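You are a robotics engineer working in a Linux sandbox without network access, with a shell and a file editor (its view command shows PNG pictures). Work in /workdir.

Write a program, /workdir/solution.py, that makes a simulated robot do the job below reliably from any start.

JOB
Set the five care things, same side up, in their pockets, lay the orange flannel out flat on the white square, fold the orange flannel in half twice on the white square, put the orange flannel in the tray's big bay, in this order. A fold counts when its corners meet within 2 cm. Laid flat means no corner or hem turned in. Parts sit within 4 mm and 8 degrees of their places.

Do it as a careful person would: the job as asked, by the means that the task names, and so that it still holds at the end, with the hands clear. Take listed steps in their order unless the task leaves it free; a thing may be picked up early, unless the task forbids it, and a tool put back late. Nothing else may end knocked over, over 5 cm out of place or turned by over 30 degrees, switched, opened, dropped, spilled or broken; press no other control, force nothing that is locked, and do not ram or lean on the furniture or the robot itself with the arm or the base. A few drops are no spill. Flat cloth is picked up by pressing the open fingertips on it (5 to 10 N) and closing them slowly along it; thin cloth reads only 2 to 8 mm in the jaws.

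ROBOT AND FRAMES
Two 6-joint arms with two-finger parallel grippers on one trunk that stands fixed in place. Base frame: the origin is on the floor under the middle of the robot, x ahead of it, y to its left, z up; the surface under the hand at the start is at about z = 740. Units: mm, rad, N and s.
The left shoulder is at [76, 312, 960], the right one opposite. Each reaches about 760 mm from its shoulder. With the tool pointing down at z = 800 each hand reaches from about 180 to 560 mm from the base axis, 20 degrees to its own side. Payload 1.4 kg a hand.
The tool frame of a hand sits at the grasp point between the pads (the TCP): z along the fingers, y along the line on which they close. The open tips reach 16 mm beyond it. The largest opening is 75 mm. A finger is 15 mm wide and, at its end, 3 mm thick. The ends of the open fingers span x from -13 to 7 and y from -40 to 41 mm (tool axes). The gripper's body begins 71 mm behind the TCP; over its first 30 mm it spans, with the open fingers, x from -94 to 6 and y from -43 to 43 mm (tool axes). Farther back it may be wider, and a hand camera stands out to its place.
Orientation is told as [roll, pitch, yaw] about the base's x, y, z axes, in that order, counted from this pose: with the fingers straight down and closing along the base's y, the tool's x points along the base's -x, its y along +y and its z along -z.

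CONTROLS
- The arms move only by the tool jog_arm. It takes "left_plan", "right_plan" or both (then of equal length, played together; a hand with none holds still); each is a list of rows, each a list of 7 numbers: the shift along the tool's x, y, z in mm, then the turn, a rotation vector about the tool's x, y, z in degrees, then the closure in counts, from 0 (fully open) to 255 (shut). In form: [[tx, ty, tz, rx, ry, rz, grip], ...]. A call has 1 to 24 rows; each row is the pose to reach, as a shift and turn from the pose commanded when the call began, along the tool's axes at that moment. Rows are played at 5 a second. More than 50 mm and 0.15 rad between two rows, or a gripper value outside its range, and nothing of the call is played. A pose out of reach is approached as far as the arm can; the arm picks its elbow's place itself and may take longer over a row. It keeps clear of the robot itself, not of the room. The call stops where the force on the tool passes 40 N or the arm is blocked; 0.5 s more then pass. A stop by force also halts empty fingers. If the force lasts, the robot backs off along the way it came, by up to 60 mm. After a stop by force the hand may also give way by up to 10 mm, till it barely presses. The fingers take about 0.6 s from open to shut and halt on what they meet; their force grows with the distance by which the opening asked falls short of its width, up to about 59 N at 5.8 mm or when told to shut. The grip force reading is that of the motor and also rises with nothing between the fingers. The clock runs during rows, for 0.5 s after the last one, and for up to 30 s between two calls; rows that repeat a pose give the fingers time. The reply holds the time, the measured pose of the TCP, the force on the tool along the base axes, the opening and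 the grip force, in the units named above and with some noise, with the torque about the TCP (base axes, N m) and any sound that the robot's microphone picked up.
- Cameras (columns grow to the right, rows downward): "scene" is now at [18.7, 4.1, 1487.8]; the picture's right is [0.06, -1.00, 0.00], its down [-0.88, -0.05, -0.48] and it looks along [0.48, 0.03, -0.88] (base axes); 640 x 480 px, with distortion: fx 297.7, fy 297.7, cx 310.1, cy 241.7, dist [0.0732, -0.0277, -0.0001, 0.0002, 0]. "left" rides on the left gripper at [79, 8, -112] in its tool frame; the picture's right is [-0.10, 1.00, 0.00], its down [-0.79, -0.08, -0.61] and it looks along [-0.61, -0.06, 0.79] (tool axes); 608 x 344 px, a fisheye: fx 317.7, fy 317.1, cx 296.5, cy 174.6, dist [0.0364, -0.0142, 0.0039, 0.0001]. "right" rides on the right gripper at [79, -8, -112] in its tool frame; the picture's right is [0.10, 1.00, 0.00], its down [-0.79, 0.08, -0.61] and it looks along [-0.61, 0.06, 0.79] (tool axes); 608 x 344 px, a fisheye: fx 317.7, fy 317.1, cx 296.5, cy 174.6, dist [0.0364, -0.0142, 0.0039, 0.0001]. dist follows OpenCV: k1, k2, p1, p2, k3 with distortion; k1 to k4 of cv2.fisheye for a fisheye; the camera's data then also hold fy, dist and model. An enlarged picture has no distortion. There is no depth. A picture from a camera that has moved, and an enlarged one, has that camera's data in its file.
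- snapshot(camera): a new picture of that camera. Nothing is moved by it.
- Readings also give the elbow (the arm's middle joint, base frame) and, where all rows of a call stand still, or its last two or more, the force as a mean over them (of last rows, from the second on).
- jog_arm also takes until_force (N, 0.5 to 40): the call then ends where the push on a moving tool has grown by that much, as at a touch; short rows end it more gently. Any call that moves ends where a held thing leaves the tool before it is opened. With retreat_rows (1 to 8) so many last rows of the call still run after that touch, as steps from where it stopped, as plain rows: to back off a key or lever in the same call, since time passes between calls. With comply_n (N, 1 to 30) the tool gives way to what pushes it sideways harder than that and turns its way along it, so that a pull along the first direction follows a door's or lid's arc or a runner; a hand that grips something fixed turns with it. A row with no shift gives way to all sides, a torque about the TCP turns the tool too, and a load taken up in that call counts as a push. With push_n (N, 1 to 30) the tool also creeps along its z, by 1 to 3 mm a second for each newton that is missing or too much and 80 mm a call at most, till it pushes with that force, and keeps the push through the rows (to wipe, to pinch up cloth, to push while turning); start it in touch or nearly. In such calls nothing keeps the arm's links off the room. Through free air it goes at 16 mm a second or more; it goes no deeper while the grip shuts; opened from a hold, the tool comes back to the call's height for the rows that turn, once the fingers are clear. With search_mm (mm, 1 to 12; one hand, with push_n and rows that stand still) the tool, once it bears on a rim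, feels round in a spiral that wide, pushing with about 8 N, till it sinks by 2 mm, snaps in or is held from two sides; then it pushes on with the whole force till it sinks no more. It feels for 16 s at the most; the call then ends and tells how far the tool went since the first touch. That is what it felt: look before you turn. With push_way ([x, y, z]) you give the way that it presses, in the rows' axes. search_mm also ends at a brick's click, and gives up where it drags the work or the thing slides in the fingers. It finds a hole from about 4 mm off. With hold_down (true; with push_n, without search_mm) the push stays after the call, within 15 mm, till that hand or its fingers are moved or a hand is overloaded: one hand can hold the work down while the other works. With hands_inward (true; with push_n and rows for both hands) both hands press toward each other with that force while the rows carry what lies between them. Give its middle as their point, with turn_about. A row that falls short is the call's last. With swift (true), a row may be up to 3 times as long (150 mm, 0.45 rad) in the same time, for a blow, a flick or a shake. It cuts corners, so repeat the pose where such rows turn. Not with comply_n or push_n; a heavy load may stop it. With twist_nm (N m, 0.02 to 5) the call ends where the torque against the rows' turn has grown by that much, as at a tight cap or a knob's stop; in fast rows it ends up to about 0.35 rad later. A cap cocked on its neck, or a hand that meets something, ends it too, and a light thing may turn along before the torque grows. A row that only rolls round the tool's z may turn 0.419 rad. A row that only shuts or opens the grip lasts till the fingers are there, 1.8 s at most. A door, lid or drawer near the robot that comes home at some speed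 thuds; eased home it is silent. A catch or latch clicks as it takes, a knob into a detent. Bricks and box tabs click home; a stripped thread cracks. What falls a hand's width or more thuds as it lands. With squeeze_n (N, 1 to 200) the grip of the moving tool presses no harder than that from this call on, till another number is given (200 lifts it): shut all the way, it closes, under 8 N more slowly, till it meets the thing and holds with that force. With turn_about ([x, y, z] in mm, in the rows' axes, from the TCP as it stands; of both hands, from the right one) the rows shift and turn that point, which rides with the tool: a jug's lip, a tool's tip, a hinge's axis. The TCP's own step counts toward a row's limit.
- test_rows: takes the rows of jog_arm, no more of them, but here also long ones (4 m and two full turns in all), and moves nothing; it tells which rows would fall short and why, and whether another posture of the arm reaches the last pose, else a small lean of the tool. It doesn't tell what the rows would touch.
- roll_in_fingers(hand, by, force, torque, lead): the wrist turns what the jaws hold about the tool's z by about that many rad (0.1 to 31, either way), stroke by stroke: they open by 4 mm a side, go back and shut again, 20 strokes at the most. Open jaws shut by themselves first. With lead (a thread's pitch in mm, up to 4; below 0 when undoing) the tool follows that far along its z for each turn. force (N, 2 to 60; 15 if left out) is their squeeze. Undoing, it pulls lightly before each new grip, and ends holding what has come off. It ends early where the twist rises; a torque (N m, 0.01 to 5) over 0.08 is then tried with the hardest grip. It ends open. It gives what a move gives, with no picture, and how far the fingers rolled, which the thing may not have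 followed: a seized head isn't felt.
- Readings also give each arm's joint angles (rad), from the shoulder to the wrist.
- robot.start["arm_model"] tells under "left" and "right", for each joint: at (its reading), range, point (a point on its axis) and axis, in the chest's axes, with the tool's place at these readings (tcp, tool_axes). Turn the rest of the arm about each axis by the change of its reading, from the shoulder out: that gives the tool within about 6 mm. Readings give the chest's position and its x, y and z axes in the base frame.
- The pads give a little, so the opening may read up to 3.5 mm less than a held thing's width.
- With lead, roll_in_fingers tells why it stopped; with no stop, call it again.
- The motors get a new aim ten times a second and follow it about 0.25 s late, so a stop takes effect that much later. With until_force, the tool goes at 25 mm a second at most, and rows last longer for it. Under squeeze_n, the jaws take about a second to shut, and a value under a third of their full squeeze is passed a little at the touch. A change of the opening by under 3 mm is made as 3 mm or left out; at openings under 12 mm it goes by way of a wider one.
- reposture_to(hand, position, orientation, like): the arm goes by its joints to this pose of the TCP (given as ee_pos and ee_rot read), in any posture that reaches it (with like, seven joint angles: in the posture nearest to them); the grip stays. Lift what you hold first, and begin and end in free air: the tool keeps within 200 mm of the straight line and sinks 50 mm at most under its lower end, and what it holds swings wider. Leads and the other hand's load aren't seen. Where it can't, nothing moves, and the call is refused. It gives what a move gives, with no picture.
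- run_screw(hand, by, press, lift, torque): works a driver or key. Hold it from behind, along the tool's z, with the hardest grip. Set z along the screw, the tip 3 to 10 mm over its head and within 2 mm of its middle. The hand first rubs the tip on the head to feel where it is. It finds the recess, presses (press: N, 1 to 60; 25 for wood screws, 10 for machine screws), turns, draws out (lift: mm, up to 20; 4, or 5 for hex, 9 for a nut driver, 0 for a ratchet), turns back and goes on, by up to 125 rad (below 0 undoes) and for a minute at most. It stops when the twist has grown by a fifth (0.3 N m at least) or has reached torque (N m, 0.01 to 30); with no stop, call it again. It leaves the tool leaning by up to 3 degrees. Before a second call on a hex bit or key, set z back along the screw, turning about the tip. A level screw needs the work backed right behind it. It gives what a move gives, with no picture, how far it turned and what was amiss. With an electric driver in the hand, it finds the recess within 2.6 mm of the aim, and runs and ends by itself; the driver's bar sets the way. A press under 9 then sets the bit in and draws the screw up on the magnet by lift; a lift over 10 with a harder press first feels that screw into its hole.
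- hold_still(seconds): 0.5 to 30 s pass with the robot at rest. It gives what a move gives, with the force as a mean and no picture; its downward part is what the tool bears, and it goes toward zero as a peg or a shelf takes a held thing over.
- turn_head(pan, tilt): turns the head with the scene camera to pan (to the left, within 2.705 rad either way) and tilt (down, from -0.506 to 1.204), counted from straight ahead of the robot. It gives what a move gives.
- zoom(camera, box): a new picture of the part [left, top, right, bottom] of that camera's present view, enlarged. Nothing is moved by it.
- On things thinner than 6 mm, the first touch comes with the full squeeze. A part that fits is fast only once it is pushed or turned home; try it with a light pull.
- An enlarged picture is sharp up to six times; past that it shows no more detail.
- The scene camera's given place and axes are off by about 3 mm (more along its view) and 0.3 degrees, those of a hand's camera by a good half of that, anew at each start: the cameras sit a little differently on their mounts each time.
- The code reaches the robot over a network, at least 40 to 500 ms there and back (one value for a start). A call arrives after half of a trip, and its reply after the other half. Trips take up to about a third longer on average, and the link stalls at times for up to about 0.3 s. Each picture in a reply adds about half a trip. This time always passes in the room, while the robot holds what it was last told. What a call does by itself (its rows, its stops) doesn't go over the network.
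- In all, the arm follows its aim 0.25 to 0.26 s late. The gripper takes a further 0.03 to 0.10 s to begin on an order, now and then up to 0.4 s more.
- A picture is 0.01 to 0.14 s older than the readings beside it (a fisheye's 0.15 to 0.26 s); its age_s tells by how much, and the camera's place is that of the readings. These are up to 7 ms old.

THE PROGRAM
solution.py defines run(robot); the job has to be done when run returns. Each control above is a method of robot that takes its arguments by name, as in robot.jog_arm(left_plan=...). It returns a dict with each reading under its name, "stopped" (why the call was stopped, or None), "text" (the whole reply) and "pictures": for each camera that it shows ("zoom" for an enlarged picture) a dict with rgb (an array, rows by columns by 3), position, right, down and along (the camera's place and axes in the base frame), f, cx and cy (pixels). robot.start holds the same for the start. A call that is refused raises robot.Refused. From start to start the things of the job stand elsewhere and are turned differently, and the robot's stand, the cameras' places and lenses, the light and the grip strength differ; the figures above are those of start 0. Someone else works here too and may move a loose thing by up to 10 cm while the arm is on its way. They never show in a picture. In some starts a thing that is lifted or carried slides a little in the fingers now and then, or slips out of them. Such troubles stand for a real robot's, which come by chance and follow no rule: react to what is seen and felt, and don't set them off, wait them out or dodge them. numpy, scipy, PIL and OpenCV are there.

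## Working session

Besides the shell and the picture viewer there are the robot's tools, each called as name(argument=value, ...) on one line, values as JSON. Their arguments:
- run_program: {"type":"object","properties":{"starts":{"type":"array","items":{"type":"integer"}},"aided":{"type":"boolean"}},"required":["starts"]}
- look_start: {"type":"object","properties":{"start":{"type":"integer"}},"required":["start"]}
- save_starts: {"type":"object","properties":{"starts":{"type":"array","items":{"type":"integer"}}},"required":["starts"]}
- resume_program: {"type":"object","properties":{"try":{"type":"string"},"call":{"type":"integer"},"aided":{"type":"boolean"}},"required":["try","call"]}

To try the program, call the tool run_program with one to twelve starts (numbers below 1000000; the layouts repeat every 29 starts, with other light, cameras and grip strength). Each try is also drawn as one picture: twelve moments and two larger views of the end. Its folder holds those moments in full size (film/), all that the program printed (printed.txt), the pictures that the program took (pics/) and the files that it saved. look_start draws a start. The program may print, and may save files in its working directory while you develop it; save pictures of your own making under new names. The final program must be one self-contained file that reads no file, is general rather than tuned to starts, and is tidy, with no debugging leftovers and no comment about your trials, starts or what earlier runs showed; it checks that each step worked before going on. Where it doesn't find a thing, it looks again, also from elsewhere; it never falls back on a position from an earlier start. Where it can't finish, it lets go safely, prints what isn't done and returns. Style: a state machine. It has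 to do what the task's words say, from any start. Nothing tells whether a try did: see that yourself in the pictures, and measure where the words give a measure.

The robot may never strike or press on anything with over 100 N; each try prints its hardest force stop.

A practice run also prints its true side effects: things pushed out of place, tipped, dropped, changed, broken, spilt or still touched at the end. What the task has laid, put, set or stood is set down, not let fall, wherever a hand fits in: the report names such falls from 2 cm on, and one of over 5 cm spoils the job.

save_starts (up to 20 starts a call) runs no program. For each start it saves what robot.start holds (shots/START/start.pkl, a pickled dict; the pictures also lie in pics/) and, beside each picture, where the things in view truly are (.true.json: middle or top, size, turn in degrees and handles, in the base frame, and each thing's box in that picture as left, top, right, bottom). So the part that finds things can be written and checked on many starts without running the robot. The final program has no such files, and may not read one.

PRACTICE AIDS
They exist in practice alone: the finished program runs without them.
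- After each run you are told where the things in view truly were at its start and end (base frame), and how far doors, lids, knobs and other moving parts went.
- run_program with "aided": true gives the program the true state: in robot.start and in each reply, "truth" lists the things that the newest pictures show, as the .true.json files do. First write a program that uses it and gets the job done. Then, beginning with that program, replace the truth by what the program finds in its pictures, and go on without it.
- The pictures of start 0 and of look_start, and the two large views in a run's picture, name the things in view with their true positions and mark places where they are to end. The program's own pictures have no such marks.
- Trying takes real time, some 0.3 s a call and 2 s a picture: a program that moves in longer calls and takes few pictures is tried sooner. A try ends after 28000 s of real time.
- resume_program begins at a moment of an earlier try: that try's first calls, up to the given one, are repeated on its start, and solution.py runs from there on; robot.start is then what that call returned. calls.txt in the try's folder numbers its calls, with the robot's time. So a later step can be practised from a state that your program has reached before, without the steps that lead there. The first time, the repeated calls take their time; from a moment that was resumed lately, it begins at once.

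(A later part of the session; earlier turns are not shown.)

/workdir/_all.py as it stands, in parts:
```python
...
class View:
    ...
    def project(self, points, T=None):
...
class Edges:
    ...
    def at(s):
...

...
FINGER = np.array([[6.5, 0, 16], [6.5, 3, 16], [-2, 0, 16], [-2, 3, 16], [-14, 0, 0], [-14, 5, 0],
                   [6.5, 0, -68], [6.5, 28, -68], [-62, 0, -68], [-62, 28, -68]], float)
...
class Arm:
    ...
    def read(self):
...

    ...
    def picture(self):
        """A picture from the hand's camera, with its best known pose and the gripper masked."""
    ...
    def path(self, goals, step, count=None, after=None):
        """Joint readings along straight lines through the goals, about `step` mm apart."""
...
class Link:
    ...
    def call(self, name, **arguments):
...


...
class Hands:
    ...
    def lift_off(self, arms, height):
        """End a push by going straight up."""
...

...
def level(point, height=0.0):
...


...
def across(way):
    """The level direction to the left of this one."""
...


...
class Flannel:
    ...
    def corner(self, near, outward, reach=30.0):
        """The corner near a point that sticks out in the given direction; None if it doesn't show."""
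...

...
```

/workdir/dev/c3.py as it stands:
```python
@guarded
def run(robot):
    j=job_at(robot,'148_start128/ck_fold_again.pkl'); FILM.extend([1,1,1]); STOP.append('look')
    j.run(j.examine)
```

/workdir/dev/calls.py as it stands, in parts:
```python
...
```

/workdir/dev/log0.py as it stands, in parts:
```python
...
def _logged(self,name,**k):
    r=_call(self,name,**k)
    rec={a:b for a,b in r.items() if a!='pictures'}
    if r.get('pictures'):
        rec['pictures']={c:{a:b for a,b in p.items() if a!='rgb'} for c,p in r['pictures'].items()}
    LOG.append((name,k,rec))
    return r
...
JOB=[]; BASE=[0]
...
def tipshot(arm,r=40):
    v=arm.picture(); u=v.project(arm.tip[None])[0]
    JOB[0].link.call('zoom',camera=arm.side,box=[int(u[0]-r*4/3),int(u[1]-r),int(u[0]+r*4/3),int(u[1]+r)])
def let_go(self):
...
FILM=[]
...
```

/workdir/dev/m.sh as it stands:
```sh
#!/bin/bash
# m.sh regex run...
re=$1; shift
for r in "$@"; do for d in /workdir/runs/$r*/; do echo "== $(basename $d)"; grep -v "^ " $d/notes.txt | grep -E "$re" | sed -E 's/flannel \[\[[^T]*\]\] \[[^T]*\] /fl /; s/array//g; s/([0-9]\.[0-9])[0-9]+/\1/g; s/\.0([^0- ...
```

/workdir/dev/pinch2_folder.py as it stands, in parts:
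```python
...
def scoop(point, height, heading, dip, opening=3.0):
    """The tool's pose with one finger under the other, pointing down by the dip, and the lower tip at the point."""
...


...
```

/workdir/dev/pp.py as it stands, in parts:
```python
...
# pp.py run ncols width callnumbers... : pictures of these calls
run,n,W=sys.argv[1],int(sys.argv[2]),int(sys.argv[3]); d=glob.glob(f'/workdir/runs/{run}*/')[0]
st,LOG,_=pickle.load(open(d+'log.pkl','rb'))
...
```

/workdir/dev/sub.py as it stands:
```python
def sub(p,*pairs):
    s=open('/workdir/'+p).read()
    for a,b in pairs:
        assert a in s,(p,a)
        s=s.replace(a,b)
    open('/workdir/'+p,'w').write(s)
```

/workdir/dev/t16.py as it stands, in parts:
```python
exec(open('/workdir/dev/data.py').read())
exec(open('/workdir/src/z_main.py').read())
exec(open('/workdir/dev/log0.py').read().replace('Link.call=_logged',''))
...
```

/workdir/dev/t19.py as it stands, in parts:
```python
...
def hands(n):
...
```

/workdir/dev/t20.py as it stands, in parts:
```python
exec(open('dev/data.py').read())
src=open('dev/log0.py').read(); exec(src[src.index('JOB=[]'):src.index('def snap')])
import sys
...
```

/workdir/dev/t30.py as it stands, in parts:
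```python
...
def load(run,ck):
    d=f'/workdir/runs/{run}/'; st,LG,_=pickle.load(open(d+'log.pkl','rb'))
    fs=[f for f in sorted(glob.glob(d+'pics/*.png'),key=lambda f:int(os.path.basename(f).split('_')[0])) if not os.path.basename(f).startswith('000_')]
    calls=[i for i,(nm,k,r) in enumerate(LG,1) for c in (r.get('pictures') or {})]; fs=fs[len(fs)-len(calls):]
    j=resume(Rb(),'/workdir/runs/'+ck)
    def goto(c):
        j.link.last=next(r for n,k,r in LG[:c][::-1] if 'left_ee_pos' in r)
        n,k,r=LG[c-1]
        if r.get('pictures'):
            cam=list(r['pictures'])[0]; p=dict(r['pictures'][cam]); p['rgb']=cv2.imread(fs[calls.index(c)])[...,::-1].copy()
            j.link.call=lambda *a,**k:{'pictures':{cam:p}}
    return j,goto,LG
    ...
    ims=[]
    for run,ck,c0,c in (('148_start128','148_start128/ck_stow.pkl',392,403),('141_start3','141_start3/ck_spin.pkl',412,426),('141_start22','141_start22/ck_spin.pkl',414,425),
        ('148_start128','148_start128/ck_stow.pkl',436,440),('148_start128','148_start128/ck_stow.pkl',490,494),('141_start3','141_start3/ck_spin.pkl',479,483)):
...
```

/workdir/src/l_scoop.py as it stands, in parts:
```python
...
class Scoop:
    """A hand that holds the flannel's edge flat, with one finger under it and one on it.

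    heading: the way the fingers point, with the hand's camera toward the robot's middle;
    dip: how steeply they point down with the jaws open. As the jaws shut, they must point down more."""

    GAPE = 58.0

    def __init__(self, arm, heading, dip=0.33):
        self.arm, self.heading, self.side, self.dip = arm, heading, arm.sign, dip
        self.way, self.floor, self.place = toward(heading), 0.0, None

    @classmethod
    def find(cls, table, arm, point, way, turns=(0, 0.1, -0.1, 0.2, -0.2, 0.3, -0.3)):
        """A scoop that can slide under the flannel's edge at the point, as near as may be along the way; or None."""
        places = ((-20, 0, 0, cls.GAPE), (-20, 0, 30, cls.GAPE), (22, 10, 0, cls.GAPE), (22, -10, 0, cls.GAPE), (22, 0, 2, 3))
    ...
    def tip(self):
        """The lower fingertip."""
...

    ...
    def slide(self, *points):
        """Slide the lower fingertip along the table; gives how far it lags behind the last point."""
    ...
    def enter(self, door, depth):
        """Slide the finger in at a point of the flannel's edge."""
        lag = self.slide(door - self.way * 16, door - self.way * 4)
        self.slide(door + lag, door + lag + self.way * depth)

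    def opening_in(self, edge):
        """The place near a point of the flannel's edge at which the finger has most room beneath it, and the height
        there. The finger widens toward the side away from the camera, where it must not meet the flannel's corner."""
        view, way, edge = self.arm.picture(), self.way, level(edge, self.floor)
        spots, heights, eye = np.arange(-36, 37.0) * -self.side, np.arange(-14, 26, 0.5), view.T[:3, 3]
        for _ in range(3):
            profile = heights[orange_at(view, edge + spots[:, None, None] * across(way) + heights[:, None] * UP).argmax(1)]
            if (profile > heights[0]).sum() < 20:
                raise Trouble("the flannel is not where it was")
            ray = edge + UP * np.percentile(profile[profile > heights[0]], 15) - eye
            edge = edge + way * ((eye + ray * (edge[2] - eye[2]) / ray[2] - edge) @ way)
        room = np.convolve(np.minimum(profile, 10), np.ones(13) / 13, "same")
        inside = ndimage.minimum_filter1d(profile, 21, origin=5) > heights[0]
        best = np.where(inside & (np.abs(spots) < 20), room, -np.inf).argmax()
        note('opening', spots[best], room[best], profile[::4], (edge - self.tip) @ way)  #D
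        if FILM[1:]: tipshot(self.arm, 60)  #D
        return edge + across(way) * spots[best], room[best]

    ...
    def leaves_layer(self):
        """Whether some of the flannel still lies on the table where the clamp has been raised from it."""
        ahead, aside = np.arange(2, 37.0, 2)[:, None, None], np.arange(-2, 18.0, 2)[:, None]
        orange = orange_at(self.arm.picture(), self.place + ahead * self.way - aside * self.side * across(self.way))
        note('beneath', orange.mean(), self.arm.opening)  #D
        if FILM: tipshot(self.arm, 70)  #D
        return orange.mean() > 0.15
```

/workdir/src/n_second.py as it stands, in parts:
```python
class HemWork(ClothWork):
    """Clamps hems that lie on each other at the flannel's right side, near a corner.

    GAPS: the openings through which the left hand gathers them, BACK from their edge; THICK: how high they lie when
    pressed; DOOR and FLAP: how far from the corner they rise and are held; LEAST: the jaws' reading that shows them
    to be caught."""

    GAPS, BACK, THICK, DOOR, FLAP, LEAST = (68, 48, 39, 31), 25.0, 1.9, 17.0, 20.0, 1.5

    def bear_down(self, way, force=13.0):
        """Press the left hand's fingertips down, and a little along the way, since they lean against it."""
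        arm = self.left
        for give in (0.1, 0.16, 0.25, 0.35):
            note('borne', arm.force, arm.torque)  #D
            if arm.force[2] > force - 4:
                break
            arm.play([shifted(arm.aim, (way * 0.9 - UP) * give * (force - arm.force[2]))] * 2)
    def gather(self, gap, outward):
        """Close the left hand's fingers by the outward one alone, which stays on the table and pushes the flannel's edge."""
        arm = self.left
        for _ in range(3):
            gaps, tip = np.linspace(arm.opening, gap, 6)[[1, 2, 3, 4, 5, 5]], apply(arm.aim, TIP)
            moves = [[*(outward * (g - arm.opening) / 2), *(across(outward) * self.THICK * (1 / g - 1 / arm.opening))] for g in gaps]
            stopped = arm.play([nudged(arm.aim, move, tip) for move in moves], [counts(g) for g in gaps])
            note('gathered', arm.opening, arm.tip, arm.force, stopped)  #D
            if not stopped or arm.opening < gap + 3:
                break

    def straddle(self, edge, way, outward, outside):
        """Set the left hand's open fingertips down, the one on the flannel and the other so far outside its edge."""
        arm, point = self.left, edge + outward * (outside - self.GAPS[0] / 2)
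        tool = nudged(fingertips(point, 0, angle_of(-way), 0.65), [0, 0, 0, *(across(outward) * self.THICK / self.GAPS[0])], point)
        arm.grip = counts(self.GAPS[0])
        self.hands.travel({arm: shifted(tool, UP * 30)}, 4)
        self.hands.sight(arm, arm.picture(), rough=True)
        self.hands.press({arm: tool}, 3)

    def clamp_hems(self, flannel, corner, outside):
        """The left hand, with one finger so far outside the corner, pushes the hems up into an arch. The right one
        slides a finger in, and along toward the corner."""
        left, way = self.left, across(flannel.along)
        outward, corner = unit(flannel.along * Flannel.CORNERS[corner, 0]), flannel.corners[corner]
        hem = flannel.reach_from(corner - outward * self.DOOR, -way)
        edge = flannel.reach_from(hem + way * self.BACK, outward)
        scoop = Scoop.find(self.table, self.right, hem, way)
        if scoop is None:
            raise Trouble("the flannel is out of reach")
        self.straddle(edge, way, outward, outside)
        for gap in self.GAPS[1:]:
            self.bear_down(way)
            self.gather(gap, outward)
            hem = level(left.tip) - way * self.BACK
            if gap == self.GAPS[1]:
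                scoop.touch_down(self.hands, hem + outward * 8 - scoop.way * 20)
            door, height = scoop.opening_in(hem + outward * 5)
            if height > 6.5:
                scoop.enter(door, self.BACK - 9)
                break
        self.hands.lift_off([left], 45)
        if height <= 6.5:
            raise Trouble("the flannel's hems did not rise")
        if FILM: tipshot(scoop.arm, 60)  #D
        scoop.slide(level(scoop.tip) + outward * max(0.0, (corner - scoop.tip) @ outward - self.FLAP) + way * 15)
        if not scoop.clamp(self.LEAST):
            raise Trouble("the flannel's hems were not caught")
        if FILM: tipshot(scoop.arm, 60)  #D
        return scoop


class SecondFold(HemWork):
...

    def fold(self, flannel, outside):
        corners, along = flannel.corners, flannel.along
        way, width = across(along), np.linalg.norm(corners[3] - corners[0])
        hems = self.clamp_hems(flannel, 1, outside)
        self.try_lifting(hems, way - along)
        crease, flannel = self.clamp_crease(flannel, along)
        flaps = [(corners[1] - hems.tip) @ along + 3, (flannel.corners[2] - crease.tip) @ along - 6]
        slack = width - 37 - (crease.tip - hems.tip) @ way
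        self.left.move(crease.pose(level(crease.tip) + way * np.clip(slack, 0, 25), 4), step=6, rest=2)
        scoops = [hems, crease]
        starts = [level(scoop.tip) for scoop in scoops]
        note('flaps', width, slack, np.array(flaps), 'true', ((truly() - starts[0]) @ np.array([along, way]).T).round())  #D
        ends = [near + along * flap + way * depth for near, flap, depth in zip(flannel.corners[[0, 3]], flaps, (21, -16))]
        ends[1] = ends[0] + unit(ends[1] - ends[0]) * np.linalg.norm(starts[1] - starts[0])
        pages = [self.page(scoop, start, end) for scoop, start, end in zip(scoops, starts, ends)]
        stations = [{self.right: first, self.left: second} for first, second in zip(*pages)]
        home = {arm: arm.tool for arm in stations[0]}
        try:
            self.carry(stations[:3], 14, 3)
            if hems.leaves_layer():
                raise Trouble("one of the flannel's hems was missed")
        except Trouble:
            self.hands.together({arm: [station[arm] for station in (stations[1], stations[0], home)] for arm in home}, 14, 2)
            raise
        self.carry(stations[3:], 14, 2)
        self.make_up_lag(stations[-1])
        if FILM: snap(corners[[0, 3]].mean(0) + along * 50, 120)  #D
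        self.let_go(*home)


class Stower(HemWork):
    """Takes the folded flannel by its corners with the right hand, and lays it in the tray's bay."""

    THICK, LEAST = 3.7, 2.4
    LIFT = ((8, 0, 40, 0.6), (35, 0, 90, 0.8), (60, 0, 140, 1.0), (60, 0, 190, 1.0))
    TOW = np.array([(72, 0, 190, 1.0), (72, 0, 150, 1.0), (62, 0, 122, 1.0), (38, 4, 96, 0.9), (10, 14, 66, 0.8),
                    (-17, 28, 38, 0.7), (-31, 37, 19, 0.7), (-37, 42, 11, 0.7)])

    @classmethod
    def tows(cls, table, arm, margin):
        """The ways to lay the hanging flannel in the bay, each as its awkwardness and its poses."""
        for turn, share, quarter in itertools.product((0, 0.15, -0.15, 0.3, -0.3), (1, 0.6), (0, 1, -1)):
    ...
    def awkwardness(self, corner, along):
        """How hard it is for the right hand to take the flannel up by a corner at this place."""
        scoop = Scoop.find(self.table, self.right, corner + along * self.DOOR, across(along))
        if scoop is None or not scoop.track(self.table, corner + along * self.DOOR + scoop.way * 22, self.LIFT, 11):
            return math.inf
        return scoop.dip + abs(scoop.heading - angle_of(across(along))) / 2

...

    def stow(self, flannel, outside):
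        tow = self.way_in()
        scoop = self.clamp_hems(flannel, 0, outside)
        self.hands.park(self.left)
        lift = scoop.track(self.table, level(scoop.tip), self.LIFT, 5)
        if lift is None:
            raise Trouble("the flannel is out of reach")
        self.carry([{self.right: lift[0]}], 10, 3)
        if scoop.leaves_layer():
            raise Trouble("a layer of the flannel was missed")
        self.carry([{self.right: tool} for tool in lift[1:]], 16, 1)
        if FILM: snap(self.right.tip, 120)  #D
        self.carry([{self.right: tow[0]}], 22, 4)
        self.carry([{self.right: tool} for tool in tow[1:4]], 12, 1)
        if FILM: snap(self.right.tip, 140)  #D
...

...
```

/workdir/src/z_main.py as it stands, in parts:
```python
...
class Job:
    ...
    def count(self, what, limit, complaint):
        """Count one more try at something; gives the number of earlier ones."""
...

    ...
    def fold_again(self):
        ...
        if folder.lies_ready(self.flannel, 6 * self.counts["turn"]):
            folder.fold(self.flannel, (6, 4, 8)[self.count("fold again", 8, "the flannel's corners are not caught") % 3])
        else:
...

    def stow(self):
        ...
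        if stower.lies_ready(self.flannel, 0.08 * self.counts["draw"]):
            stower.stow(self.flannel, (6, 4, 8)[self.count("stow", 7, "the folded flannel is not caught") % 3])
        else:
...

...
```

View /workdir/v/o.png

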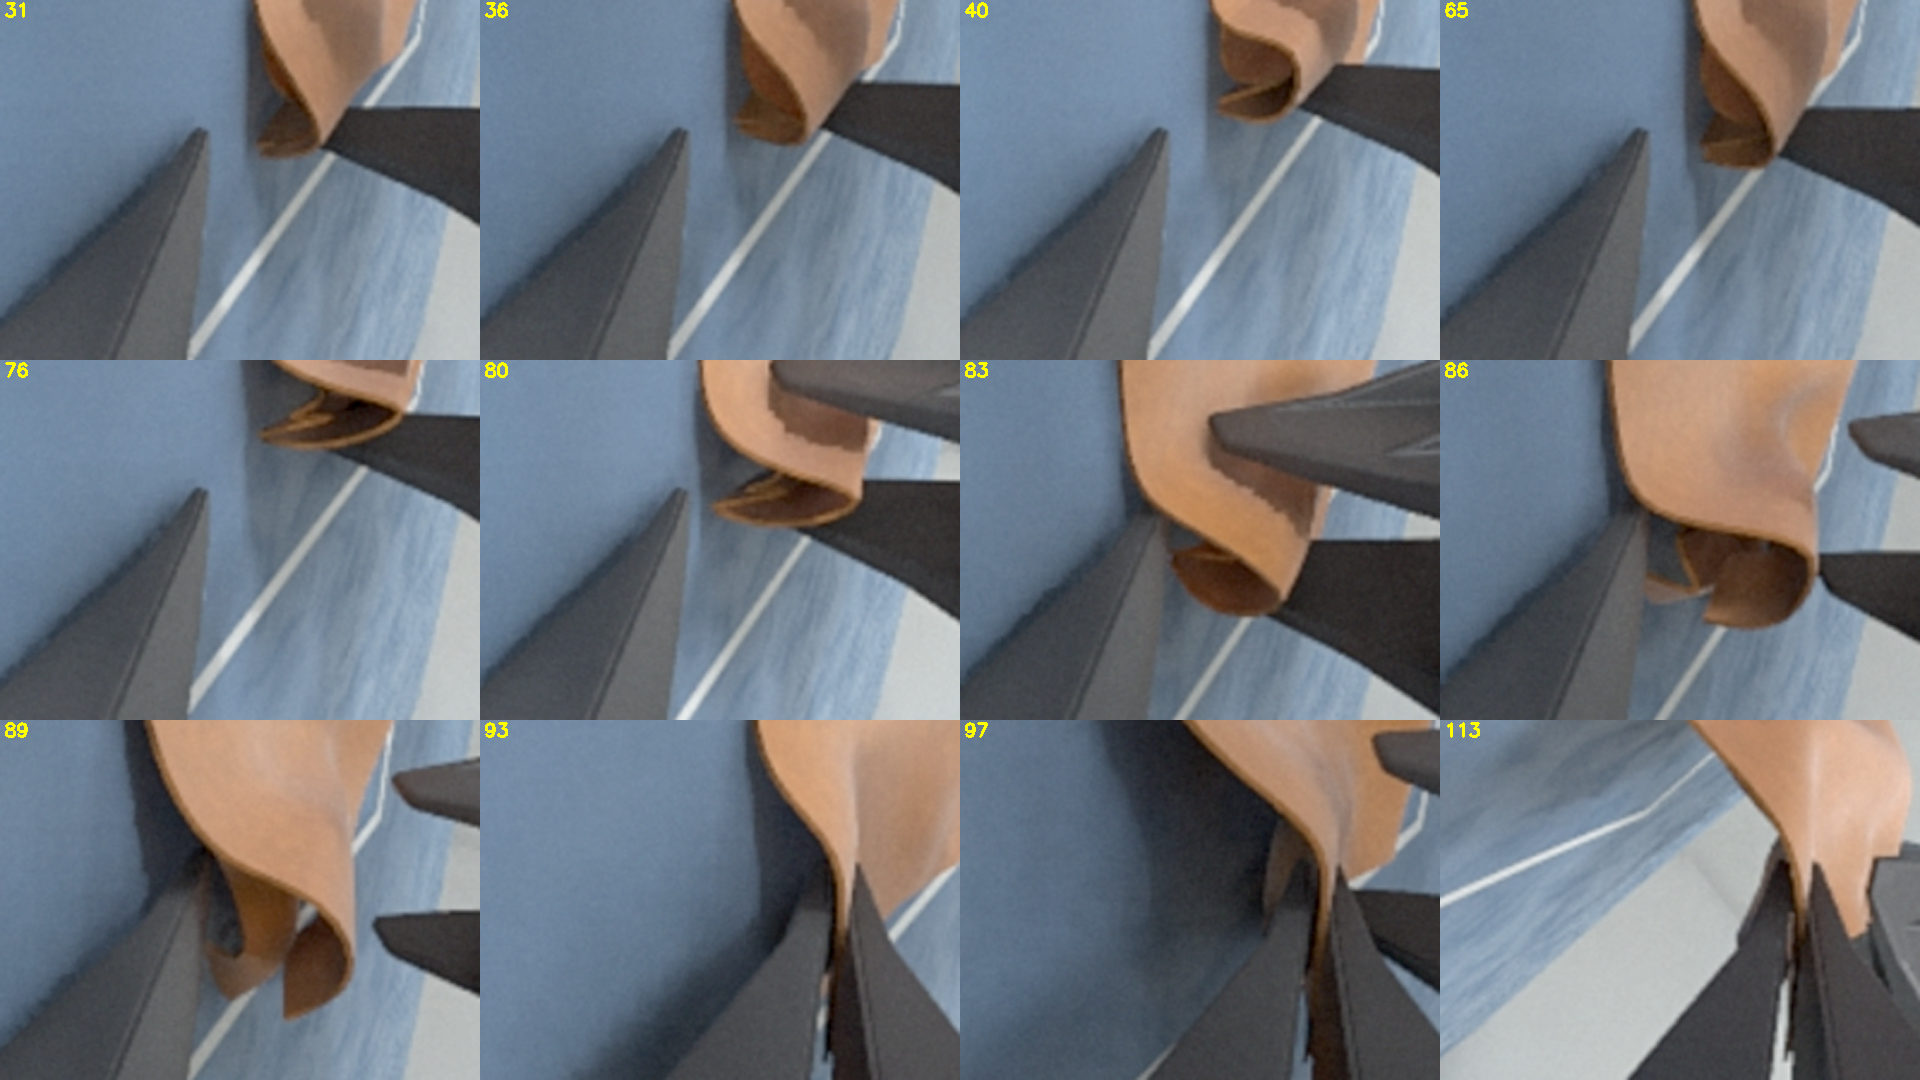

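```bash
cd /workdir && sed -n '1,200p' dev/n_141.py | grep -n "def \|class " ; awk '/def arch_hems|def gather|def clamp_hems|def ridge/{p=1} /def clamp_crease/{p=0} p' dev/n_141.py; python3 dev/calls.py 141_start3 349 358 left | cut -c1-150;  python3 dev/calls.py 141_start3 397 405 left | cut -c1-150; python3 dev/calls.py 141_start22 375 385 left | cut -c1-150; python3 dev/calls.py 141_start22 399 407 left | cut -c1-150
```

```text
1:class HemWork(ClothWork):
9:    def bear_on(self, arm, point, way):
22:    def clamp_hems(self, flannel, corner, inset, side=-1):
51:class SecondFold(HemWork):
54:    def best_places(self):
59:        def awkwardness(place):
65:    def lies_ready(self, flannel, spare):
72:    def turn_strip(self, flannel):
79:    def clamp_crease(self, flannel, along):
96:    def page(self, scoop, start, end):
116:    def fold(self, flannel, inset):
147:class Stower(HemWork):
155:    def tow(cls, table, arm, aside=0.0, margin=11):
165:    def reaches_bay(cls, table, arm, spare=12.0):
172:    def way_in(self, aside=0.0):
178:    def turn_packet(self, flannel, quarters):
182:        def awkwardness(place):
198:    def pin(self, point, way):
    def clamp_hems(self, flannel, corner, inset, side=-1):
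        """The left hand gathers the hems into an arch, at the inset from the corner. The right one slides a finger in,
        and along toward the corner."""
        left, way = self.left, across(flannel.along)
        along, corner = unit(flannel.along * Flannel.CORNERS[corner, 0]), flannel.corners[corner]
        hem = flannel.reach_from(corner - along * inset, -way)
        scoop = Scoop.find(self.table, self.right, hem + along * 8, way, side)
        if scoop is None:
            raise Trouble("the flannel is out of reach")
        self.bear_on(left, hem + way * self.BACK, -way)
        hem = level(left.tip) - way * self.BACK
        scoop.touch_down(self.hands, hem - scoop.way * 20)
        for gap in self.GAPS[1:]:
            left.set_opening(gap, 4, 2)
            door, height = scoop.opening_in(hem)
            if height > 6:
                scoop.enter(door, self.BACK - 14)
                break
        left.set_opening(self.GAPS[0], 3, 1)
        self.hands.lift_off([left], 45)
        if height <= 6:
            raise Trouble("the flannel's hems did not rise")
        scoop.slide(level(scoop.tip) + along * ((corner - scoop.tip) @ along - self.FLAP) + way * 8)
        if not scoop.clamp(self.LEAST):
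            raise Trouble("the flannel's hems were not caught")
        if FILM: tipshot(scoop.arm, 60)  #D
        return scoop


class SecondFold(HemWork):
    """Clamps both far corners of the doubled flannel and turns that end over, like a page, onto the near end."""

    def best_places(self):
        """Places on the square for the doubled flannel, first those at which the hands have most room."""
        middle = self.table.square[:3, 3]
        places = [level([np.clip(378, middle[0] - 30, middle[0] + 30), middle[1] + aside]) for aside in range(-45, 90, 10)]

        def awkwardness(place):
            scoops = [Scoop.find(self.table, self.right, place + [96, aside, 0], toward(math.pi / 2), -1, [0]) for aside in (-58, -70)]
            return math.inf if None in scoops else scoops[1].dip + abs(place[1] - 125) / 1000

        return sorted(places, key=awkwardness)

    def lies_ready(self, flannel, spare):
        """Whether it lies lengthwise, with room for the right hand at its hems."""
        corners = flannel.corners
        length = corners[1:3].mean(0) - corners[[0, 3]].mean(0)
        return (np.linalg.norm(length) > 200 and abs(angle_of(length)) < 0.13 + spare / 100
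                and np.linalg.norm(flannel.middle - self.best_places()[0]) < 25 + spare)

    def turn_strip(self, flannel):
        """Draw both ends round till it lies lengthwise, with the hems toward the right hand."""
        corners = flannel.corners
        length = max(corners[2:].mean(0) - corners[:2].mean(0), corners[1:3].mean(0) - corners[[0, 3]].mean(0), key=np.linalg.norm)
        holds = flannel.middle + np.outer([1, -1], length / 2 - unit(length) * 26)
        self.swing(holds, flannel.middle, self.best_places(), -angle_of(length))

349 jog_arm l 8 {'push_n': 3} [472. 136. 756.] [ -1. -37. -85.] [-1.  2.  7.] 55.9 
350 jog_arm l 10 {'push_n': 14} [473. 137. 754.] [ -1. -39. -85.] [-2.  3. 16.] 55.7 
351 jog_arm l 3 {} [472. 137. 753.] [  0. -40. -86.] [-1.  4. 14.] 56.0 
352 jog_arm l 3 {} [473. 137. 753.] [ -1. -39. -85.] [-5.  3. 13.] 55.8 
353 jog_arm l 0 {} [473. 137. 753.] [ -1. -39. -85.] [-3.  2. 13.] 55.9 
354 jog_arm l 0 {} [473. 137. 753.] [ -1. -39. -85.] [-4.  3. 13.] 55.9 
355 jog_arm l 0 {'push_n': 2} [473. 137. 753.] [ -1. -39. -85.] [-3.  3. 13.] 55.9 
356 jog_arm l 6 {} [476. 136. 754.] [  0. -40. -86.] [-1.  3. 15.] 42.8 
357 snapshot
358 jog_arm l 6 {} [476. 135. 754.] [  0. -40. -86.] [-1.  2. 11.] 35.2 
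397 jog_arm l 8 {'push_n': 3} [479. 130. 755.] [ -1. -37. -85.] [-4.  2.  7.] 55.7 
398 jog_arm l 10 {'push_n': 14} [480. 132. 754.] [ -1. -40. -85.] [-4.  2. 14.] 55.5 
399 jog_arm l 3 {} [479. 132. 754.] [  1. -40. -87.] [ 2.  2. 13.] 55.7 
400 jog_arm l 3 {} [480. 132. 754.] [ -1. -40. -85.] [-5.  2. 12.] 55.6 
401 jog_arm l 0 {} [480. 132. 754.] [ -1. -40. -86.] [-5.  3. 13.] 55.6 
402 jog_arm l 0 {} [480. 132. 754.] [ -1. -40. -86.] [-4.  3. 13.] 55.6 
403 jog_arm l 0 {'push_n': 2} [480. 132. 754.] [ -1. -40. -86.] [-4.  2. 14.] 55.6 
404 jog_arm l 6 {} [482. 131. 754.] [  0. -40. -86.] [ 0.  2. 13.] 42.5 
405 snapshot
375 jog_arm l 8 {'push_n': 3} [471. 105. 764.] [ -1. -39. -79.] [-1.  1.  7.] 55.9 
376 jog_arm l 10 {'push_n': 14} [472. 106. 761.] [ -1. -41. -79.] [-3.  3. 14.] 55.9 
377 jog_arm l 3 {} [472. 106. 761.] [  0. -42. -80.] [-1.  4. 18.] 55.9 
378 jog_arm l 3 {} [472. 106. 761.] [ -0. -42. -80.] [-4.  3. 14.] 55.9 
379 jog_arm l 0 {} [473. 105. 761.] [ -1. -42. -80.] [-5.  4. 15.] 55.9 
380 jog_arm l 0 {} [473. 105. 761.] [ -1. -42. -80.] [-4.  4. 15.] 55.9 
381 jog_arm l 0 {'push_n': 2} [473. 105. 761.] [ -1. -42. -80.] [-5.  4. 15.] 55.9 
382 jog_arm l 6 {} [475. 105. 762.] [  0. -42. -80.] [-1.  2. 14.] 43.2 
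383 snapshot
384 jog_arm l 6 {} [475. 104. 762.] [  0. -43. -80.] [-4.  2. 13.] 35.6 
385 snapshot
399 jog_arm l 8 {'push_n': 3} [478. 101. 763.] [ -1. -39. -79.] [-1.  1.  6.] 56.4 
400 jog_arm l 10 {'push_n': 14} [478. 102. 761.] [ -1. -42. -80.] [-4.  3. 15.] 56.2 
401 jog_arm l 3 {} [477. 102. 761.] [  0. -42. -81.] [-2.  4. 17.] 56.4 
402 jog_arm l 3 {} [478. 102. 761.] [ -0. -42. -80.] [-3.  2. 13.] 56.4 
403 jog_arm l 0 {} [478. 102. 761.] [ -0. -43. -80.] [-3.  3. 14.] 56.4 
404 jog_arm l 0 {} [478. 102. 761.] [ -0. -43. -80.] [-4.  3. 14.] 56.4 
405 jog_arm l 0 {'push_n': 2} [478. 102. 761.] [ -0. -43. -80.] [-4.  2. 13.] 56.4 
406 jog_arm l 6 {} [480. 101. 762.] [  0. -43. -81.] [-1.  3. 13.] 42.4 
407 snapshot
```

```bash
cd /workdir && python3 - <<'E'
import sys; sys.path.insert(0,'dev')
from t30 import *
ims=[]
for run,cs in (('141_start3',(357,359,381,383,405)),('141_start22',(383,385,407))):
  j,goto,LG=load(run,run+'/ck_spin.pkl'); a=j.hands.right
  for c in cs:
    goto(c); v=a.picture(); ims.append(np.clip(255*(cv2.resize(v.rgb[50:200,150:350],(480,360),interpolation=cv2.INTER_CUBIC)/255.)**.7,0,255).astype(np.uint8)[...,::-1].copy()); cv2.putText(ims[-1],str(c),(4,16),0,.6,(0,255,255),2)
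cv2.imwrite('v/o.png',np.vstack([np.hstack(ims[i:i+4]) for i in (0,4)]))
E
```

```text
(no output)
```

View /workdir/v/o.png

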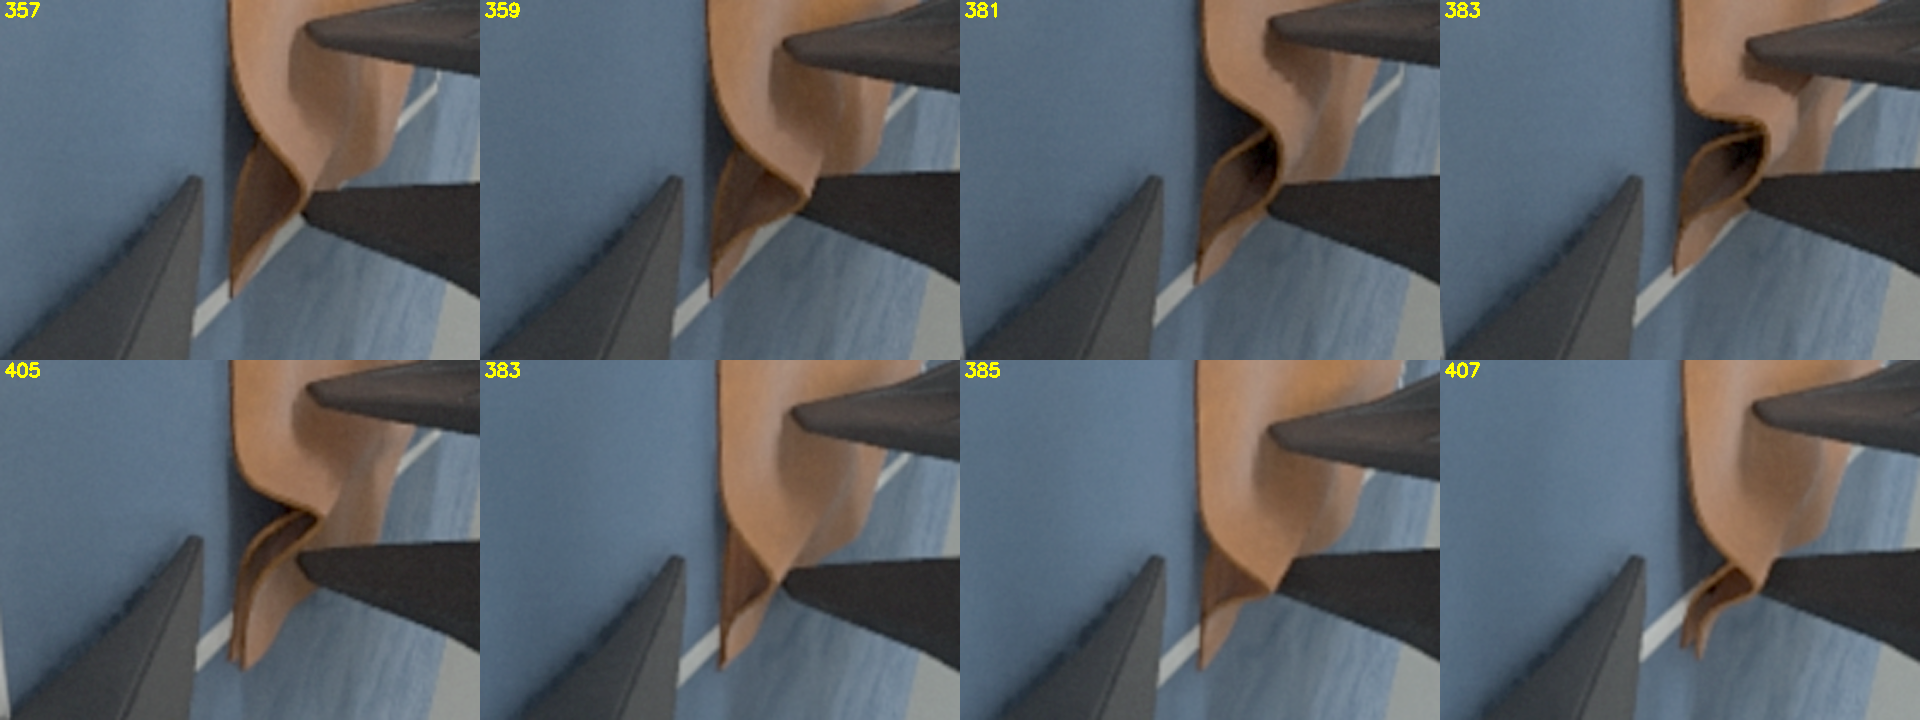

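```bash
cd /workdir && cat > /tmp/e.py <<'E'
exec(open('/workdir/dev/sub.py').read())
sub('src/l_scoop.py',
('''    GAPE = 58.0
''','''    GAPE, FINGER = 58.0, 2.85
'''),
('''self.way, level(edge, self.floor)''','''self.way, level(edge, self.floor - self.FINGER)'''),
('''        self.slide(door + lag, door + lag + self.way * depth)
''','''        self.slide(door + lag, door + lag + self.way * depth)
        return door + lag
'''),
('''        """Slide the finger in at a point of the flannel's edge."""
        lag = self.slide(door - self.way * 16, door - self.way * 4)
''','''        """Slide the finger in at a point of the flannel's edge; gives that point as it has to be aimed at."""
        door = door - across(self.way) * self.side * 3
        lag = self.slide(door - self.way * 21, door - self.way * 9)
'''),
('''        self.slide(door + lag, door + lag + self.way * depth)
''','''        self.slide(door + lag - self.way * 5, door + lag + self.way * depth)
'''))
sub('src/n_second.py',
('''    GAPS: the openings through which the left hand gathers them, BACK from their edge; THICK: how high they lie when
    pressed; DOOR and FLAP: how far from the corner they rise and are held; LEAST: the jaws' reading that shows them
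    to be caught."""

    GAPS, BACK, THICK, DOOR, FLAP, LEAST = (68, 48, 39, 31), 25.0, 1.9, 17.0, 20.0, 1.5
''','''    GAPS: the openings through which the left hand gathers them, BACK from their edge; OUTSIDE: where its outer finger
    starts, beyond the corner, from try to try; STEP: how much lower than the inner one it is held; FLAP and BITE: how
    far from the corner and how deep the hems are clamped; LEAST: the jaws' reading that shows them to be caught."""

    GAPS, BACK, FLAP, BITE = (68, 48, 39, 31), 25.0, 20.0, 20.0
    OUTSIDE, STEP, LEAST = (-9, -6, -12), 1.5, 1.5
'''),
('''        """Close the left hand's fingers by the outward one alone, which stays on the table and pushes the flannel's edge."""''',
'''        """Close or open the left hand's fingers by the outer one alone, which keeps its height."""'''),
('''self.THICK * (1 / g''','''self.STEP * (1 / g'''),
('''self.THICK / self.GAPS[0]''','''self.STEP / self.GAPS[0]'''),
('''the one on the flannel and the other so far outside its edge."""''','''the outer one so far outside the flannel's edge."""'''),
('''    def clamp_hems(self, flannel, corner, outside):
        """The left hand, with one finger so far outside the corner, pushes the hems up into an arch. The right one
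        slides a finger in, and along toward the corner."""
''','''    def clamp_hems(self, flannel, corner, tries):
        """The left hand gathers the hems into an arch. The right one slides a finger in, and along toward the corner."""
'''),
('''corner - outward * self.DOOR, -way)''','''corner - outward * self.FLAP, -way)'''),
('''self.straddle(edge, way, outward, outside)''','''self.straddle(edge, way, outward, self.OUTSIDE[tries % 3])'''),
('''                scoop.enter(door, self.BACK - 9)
                break
        self.hands.lift_off([left], 45)
''','''                door = scoop.enter(door, self.BITE / 2)
                break
        self.gather(self.GAPS[0] - 6, outward)
        if height > 6.5:
            scoop.slide(door + scoop.way * self.BITE)
        self.hands.lift_off([left], 45)
'''),
('''- self.FLAP) + way * 15)''','''- self.FLAP) + way * 2)'''),
('''    def fold(self, flannel, outside):''','''    def fold(self, flannel, tries):'''),
('''flannel, 1, outside)''','''flannel, 1, tries)'''),
('''    def stow(self, flannel, outside):''','''    def stow(self, flannel, tries):'''),
('''flannel, 0, outside)''','''flannel, 0, tries)'''),
('''    THICK, LEAST = 3.7, 2.4''','''    OUTSIDE, STEP, LEAST = (6, 4, 8), 3.7, 2.4'''),
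('''corner + along * self.DOOR, across(along))''','''corner + along * self.FLAP, across(along))'''),
('''corner + along * self.DOOR + scoop.way * 22''','''corner + along * self.FLAP + scoop.way * 22'''),
('''slack = width - 37 -''','''slack = width - self.BITE - 16 -'''),
('''flaps, (21, -16))]''','''flaps, (self.BITE, -16))]'''))
sub('src/z_main.py',
('''(6, 4, 8)[self.count("fold again", 8, "the flannel's corners are not caught") % 3]''','''self.count("fold again", 8, "the flannel's corners are not caught")'''),
('''(6, 4, 8)[self.count("stow", 7, "the folded flannel is not caught") % 3]''','''self.count("stow", 7, "the folded flannel is not caught")'''))
sub('dev/log0.py',('''    v=arm.picture(); u=v.project(arm.tip[None])[0]
    JOB[0].link.call('zoom',camera=arm.side,box=[int(u[0]-r*4/3),int(u[1]-r),int(u[0]+r*4/3),int(u[1]+r)])''','''    arm.picture()'''))
sub('src/l_scoop.py',('''        if FILM[1:]: tipshot(self.arm, 60)  #D
''',''),('''        if FILM: tipshot(self.arm, 70)  #D
''',''))
E
python3 /tmp/e.py && dev/mk.sh dev/log0.py src/z_main.py dev/c3.py && cat > dev/hp.py <<'E'
import sys,glob,pickle,os,cv2,numpy as np
# hp.py run first last [cam]: crops of all hand pictures between calls
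run,a,b=sys.argv[1],int(sys.argv[2]),int(sys.argv[3]); cam=(sys.argv[4:] or ['right'])[0]; d=sorted(glob.glob(f'/workdir/runs/{run}*/'))[0]
st,LOG,_=pickle.load(open(d+'log.pkl','rb'))
fs=[f for f in sorted(glob.glob(d+'pics/*.png'),key=lambda f:int(os.path.basename(f).split('_')[0])) if not os.path.basename(f).startswith('000_')]
calls=[i for i,(nm,k,r) in enumerate(LOG,1) for c in (r.get('pictures') or {})]; fs=fs[len(fs)-len(calls):]; ims=[]
for c,f in zip(calls,fs):
    if a<=c<=b and cam in f:
        im=np.clip(255*(cv2.resize(cv2.imread(f)[50:215,140:360],(400,300),interpolation=cv2.INTER_CUBIC)/255.)**.7,0,255).astype(np.uint8); cv2.putText(im,str(c),(4,16),0,.6,(0,255,255),2); ims.append(im)
n=4
while len(ims)%n: ims.append(ims[0]*0)
cv2.imwrite('/workdir/v/o.png',np.vstack([np.hstack(ims[i:i+n]) for i in range(0,len(ims),n)]))
E
```

```text
(no output)
```

resume_program(try="148_start128", call=348, aided=true)

```text
start 128: the program ran to its end; ended at 1108 s after 185 calls; force stops 1, the hardest at 40 N; side effects: none; picture: runs/150_start128/film.png
truly, at the start (base frame, mm): wooden care tray middle [518.0, -250.0, 751.0], turned 177.0 degrees; small wax tin middle [393.0, 280.0, 753.0], turned 63.0 degrees; crepe eraser middle [471.0, -457.0, 754.0], turned 101.0 degrees; small wax tin middle [542.0, -612.0, 753.0], turned -161.0 degrees; cream jar middle [553.0, 346.0, 764.0], turned -87.0 degrees; welt brush middle [436.0, 405.0, 758.0], turned -51.0 degrees; orange flannel middle [541.0, 85.0, 749.0], its own corners [[448.0, -1.0, 741.0], [583.0, -70.0, 743.0], [638.0, 172.0, 741.0], [496.0, 236.0, 741.0]], 57% lying open; white square top [397.0, 80.0, 740.0], turned -90.0 degrees; tray's big bay top [584.0, -253.0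, 745.0], turned 177.0 degrees
truly, at the end (base frame, mm): wooden care tray middle [518.0, -250.0, 751.0], turned 177.0 degrees; small wax tin middle [454.0, -179.0, 762.0], turned -22.0 degrees; crepe eraser middle [383.0, -312.0, 763.0], turned 177.0 degrees; small wax tin middle [450.0, -316.0, 762.0], turned -135.0 degrees; cream jar middle [452.0, -248.0, 773.0], turned 172.0 degrees; welt brush middle [386.0, -209.0, 767.0], turned -3.0 degrees; orange flannel middle [581.0, -254.0, 750.0], its own corners [[526.0, -220.0, 750.0], [521.0, -191.0, 753.0], [520.0, -196.0, 756.0], [519.0, -200.0, 758.0]], 27% lying open; white square top [397.0, 80.0, 740.0], turned -90.0 degrees; tray's big bay top [584.0, -253.0, 745.0], turned 177.0 degrees
Trouble: the flannel's hems did not rise.
Trouble: stopped in row 5 (right hand): the force on the tool passed its limit at 40 N (the readings are from after the stop) (hand on the other arm); the commanded pose is now the measured one.
Trouble: the flannel is not to be seen.
EXC
```

```bash
cd /workdir; dev/m.sh 'STATE|TROUBLE|STUCK|flannel|opening|gathered|uneven|flaps|held|towed|out of|Error|beneath|shut|swing|slid' 150; python3 dev/hp.py 150 0 999
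```

```text
== 150_start128
[0] STATE examine 743.0
[2] fl 177 TRUE1 gaps [-3,-5] [1,-4] at [[444,-32,741],[438,225,741]]
[2] STATE fold_again 743.0
[2] swing 0 18 -1 -0.9 [392,123,740]
[9] STATE examine 773.0
[16] fl 179 TRUE1 gaps [-5,3] [-5,-2] at [[271,63,741],[529,62,741]]
[16] STATE fold_again 786.5
[26] gathered 47.2 [484.7,80.6,741.1] [3.7,1.8,10.5]
[30] opening 15 9.6 [-14,-14,-14,0,0,0.5,1,1,2,3,5,7.5,10.5,11,9,3.5,0,-1,-2] 27.1
[31] slid 4.9 -0.4 -2.1 [-1.9,-2.6,2.7]
[33] slid 4.9 -1.9 -1.3 [-0.8,-4.2,4.4]
[35] gathered 62.2 [487,80.8,740.9] [-1.1,-0.2,6.4]
[36] slid 4.9 -2.5 -2.2 [-0.6,-6.3,4.3]
[40] slid 4.9 1.8 7.8 [-7.4,-3,3.5]
[43] shut right 2.5 55.4
[46] beneath 0.1 2.5
[50] fl 175 TRUE1 gaps [-4,2] [-3,-2] at [[276,61,741],[529,75,755]]
[53] slid -2.1 -0.2 -0.2 [1.1,3.2,3.1]
[56] shut left 2.5 59.4
[57] flaps 124.6 7.4 [32.8,11.6] true [[-214,-33],[-218,-31],[36,-19],[39,-17]]
[59] beneath 0 2.5
[61] held [2.1,-2.8,2.2] [1.4,8.1,-3.8]
[64] STATE examine 881.4
[72] fl 125 TRUE2 max 9 rel [-4,2] [5,1] [1,3] at [277,56,741]
[72] STATE stow 898.8
[80] gathered 46.8 [308.7,77.6,741] [-3.4,3.5,8.8]
[84] opening 11 2.6 [0.5,0.5,0,0,0,0,0.5,1,1.5,1.5,2,2.5,3,2.5,2.5,1.5,11,-14,16] 24.2
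[86] gathered 38.4 [313.4,76.3,741.1] [-2.8,2.8,10.3]
[87] opening 19 6.2 [0,0,0,0,-0.5,0,0.5,0.5,1.5,2,2.5,3,3.5,4.5,6,9,-14,14.5,15.5] 23.9
[88] gathered 29.8 [315.8,75.5,741.2] [-1.6,3.6,9.1]
[89] opening 15 3.9 [0,0,0,0,0,0,0,0.5,1,1,1.5,2,3,4,5.5,-14,-14,15.5,17] 22.8
[90] gathered 61.9 [325.7,74.5,744.8] [4.3,0.8,3.9]
[91] TROUBLE the flannel's hems did not rise
[91] STATE recover 935.6
[92] STATE examine 938.4
[99] fl 122 TRUE2 max 21 rel [-21,1] [-13,-3] [-14,-1] at [305,54,755]
[99] STATE stow 952.2
[107] gathered 47.2 [326.9,73.3,741.3] [-3.2,3,8.8]
[111] opening 19 3 [-0.5,-0.5,0,0,0,1,1.5,1.5,1.5,2,2.5,2.5,3,2,3,4,5.5,-14,-14] 21.6
[112] gathered 38.4 [330.6,73.7,741.5] [-1.2,0,6.8]
[113] opening 19 3.6 [1,0.5,0,0,0.5,0.5,1.5,2,2,2,2,2,2.5,3,4,5,6.5,-14,18] 19.9
[115] gathered 29.6 [334.4,73.5,741] [-2.2,2.7,10.8]
[116] opening 19 8.5 [1,0,-0.5,-0.5,0,0.5,1,1.5,1.5,2,2.5,3.5,5,7,10,12.5,-14,18,18.5] 20.7
[117] slid 5.4 0.9 -1.1 [0.6,-2.4,2.3]
[119] slid 5.4 -7.9 0.9 [3.4,-26.9,5.3]
[121] gathered 61.7 [345.1,74.7,745.1] [6.1,10.9,9.1]
[122] slid stopped in row 5 (right hand): the force on the tool passed its limit at 40 N (the readings are from after the stop) (hand on the other arm); the commanded pos
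[123] TROUBLE stopped in row 5 (right hand): the force on the tool passed its limit at 40 N (the readings are from after the stop) (hand on the other arm); the commanded 
[123] STATE recover 994.6
[124] STATE examine 997.9
[131] fl 123 TRUE2 max 22 rel [-22,-3] [-16,-5] [-16,-3] at [321,46,755]
[131] STATE stow 1012.3
[139] gathered 47.2 [334.3,66.9,741.4] [-3.3,3.5,11.4]
[143] opening 19 3.4 [0,0,0,0.5,0.5,1,1.5,1.5,1.5,2,2,2.5,3,3,3.5,4,-14,-14,-14] 22.6
[144] gathered 38.2 [338.3,67,741.4] [-2.3,2.9,8.2]
[145] opening 19 4.1 [0.5,0,0,0.5,0.5,1,1.5,1.5,1.5,2,2.5,2.5,2.5,3.5,4.5,5,-14,-14,18.5] 21.0
[147] gathered 30.9 [341.6,66.2,741.6] [-0.9,2,8.7]
[148] opening 15 10 [0,0,0,0,0.5,1,1,1,2.5,4.5,7.5,9.5,11,12,13,-14,-14,17,18.5] 21.9
[149] slid 5.2 -0.1 -0.7 [0.4,-2.6,2.8]
[151] slid 5.2 -0.8 -0.2 [0.7,-4.5,4.7]
[153] gathered 61.9 [349,65.3,745.2] [4.5,1.4,4]
[154] slid 5.2 -0.2 0.4 [0.7,-3.5,3.6]
[158] slid 5.2 -1.1 0.1 [-0,-3.9,4.6]
[161] shut right 4.8 59.7
[166] beneath 0 4.8
[173] held [-17.6,-0.4,-8.7]
[174] towed [13.9,1.4,6.7] [3.4,-1,6.5]
[176] STATE examine 1097.8
[179] TROUBLE the flannel is not to be seen
[179] STATE look_elsewhere 1103.1
[182] STATE examine 1104.9
[184] fl 123 TRUE2 max 30 rel [-5,29] [-6,24] [-7,20] at [526,-220,750]
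[184] STATE check_bay 1104.9
[185] out of bay [0,0,0]
[185] STATE look 1104.9
```

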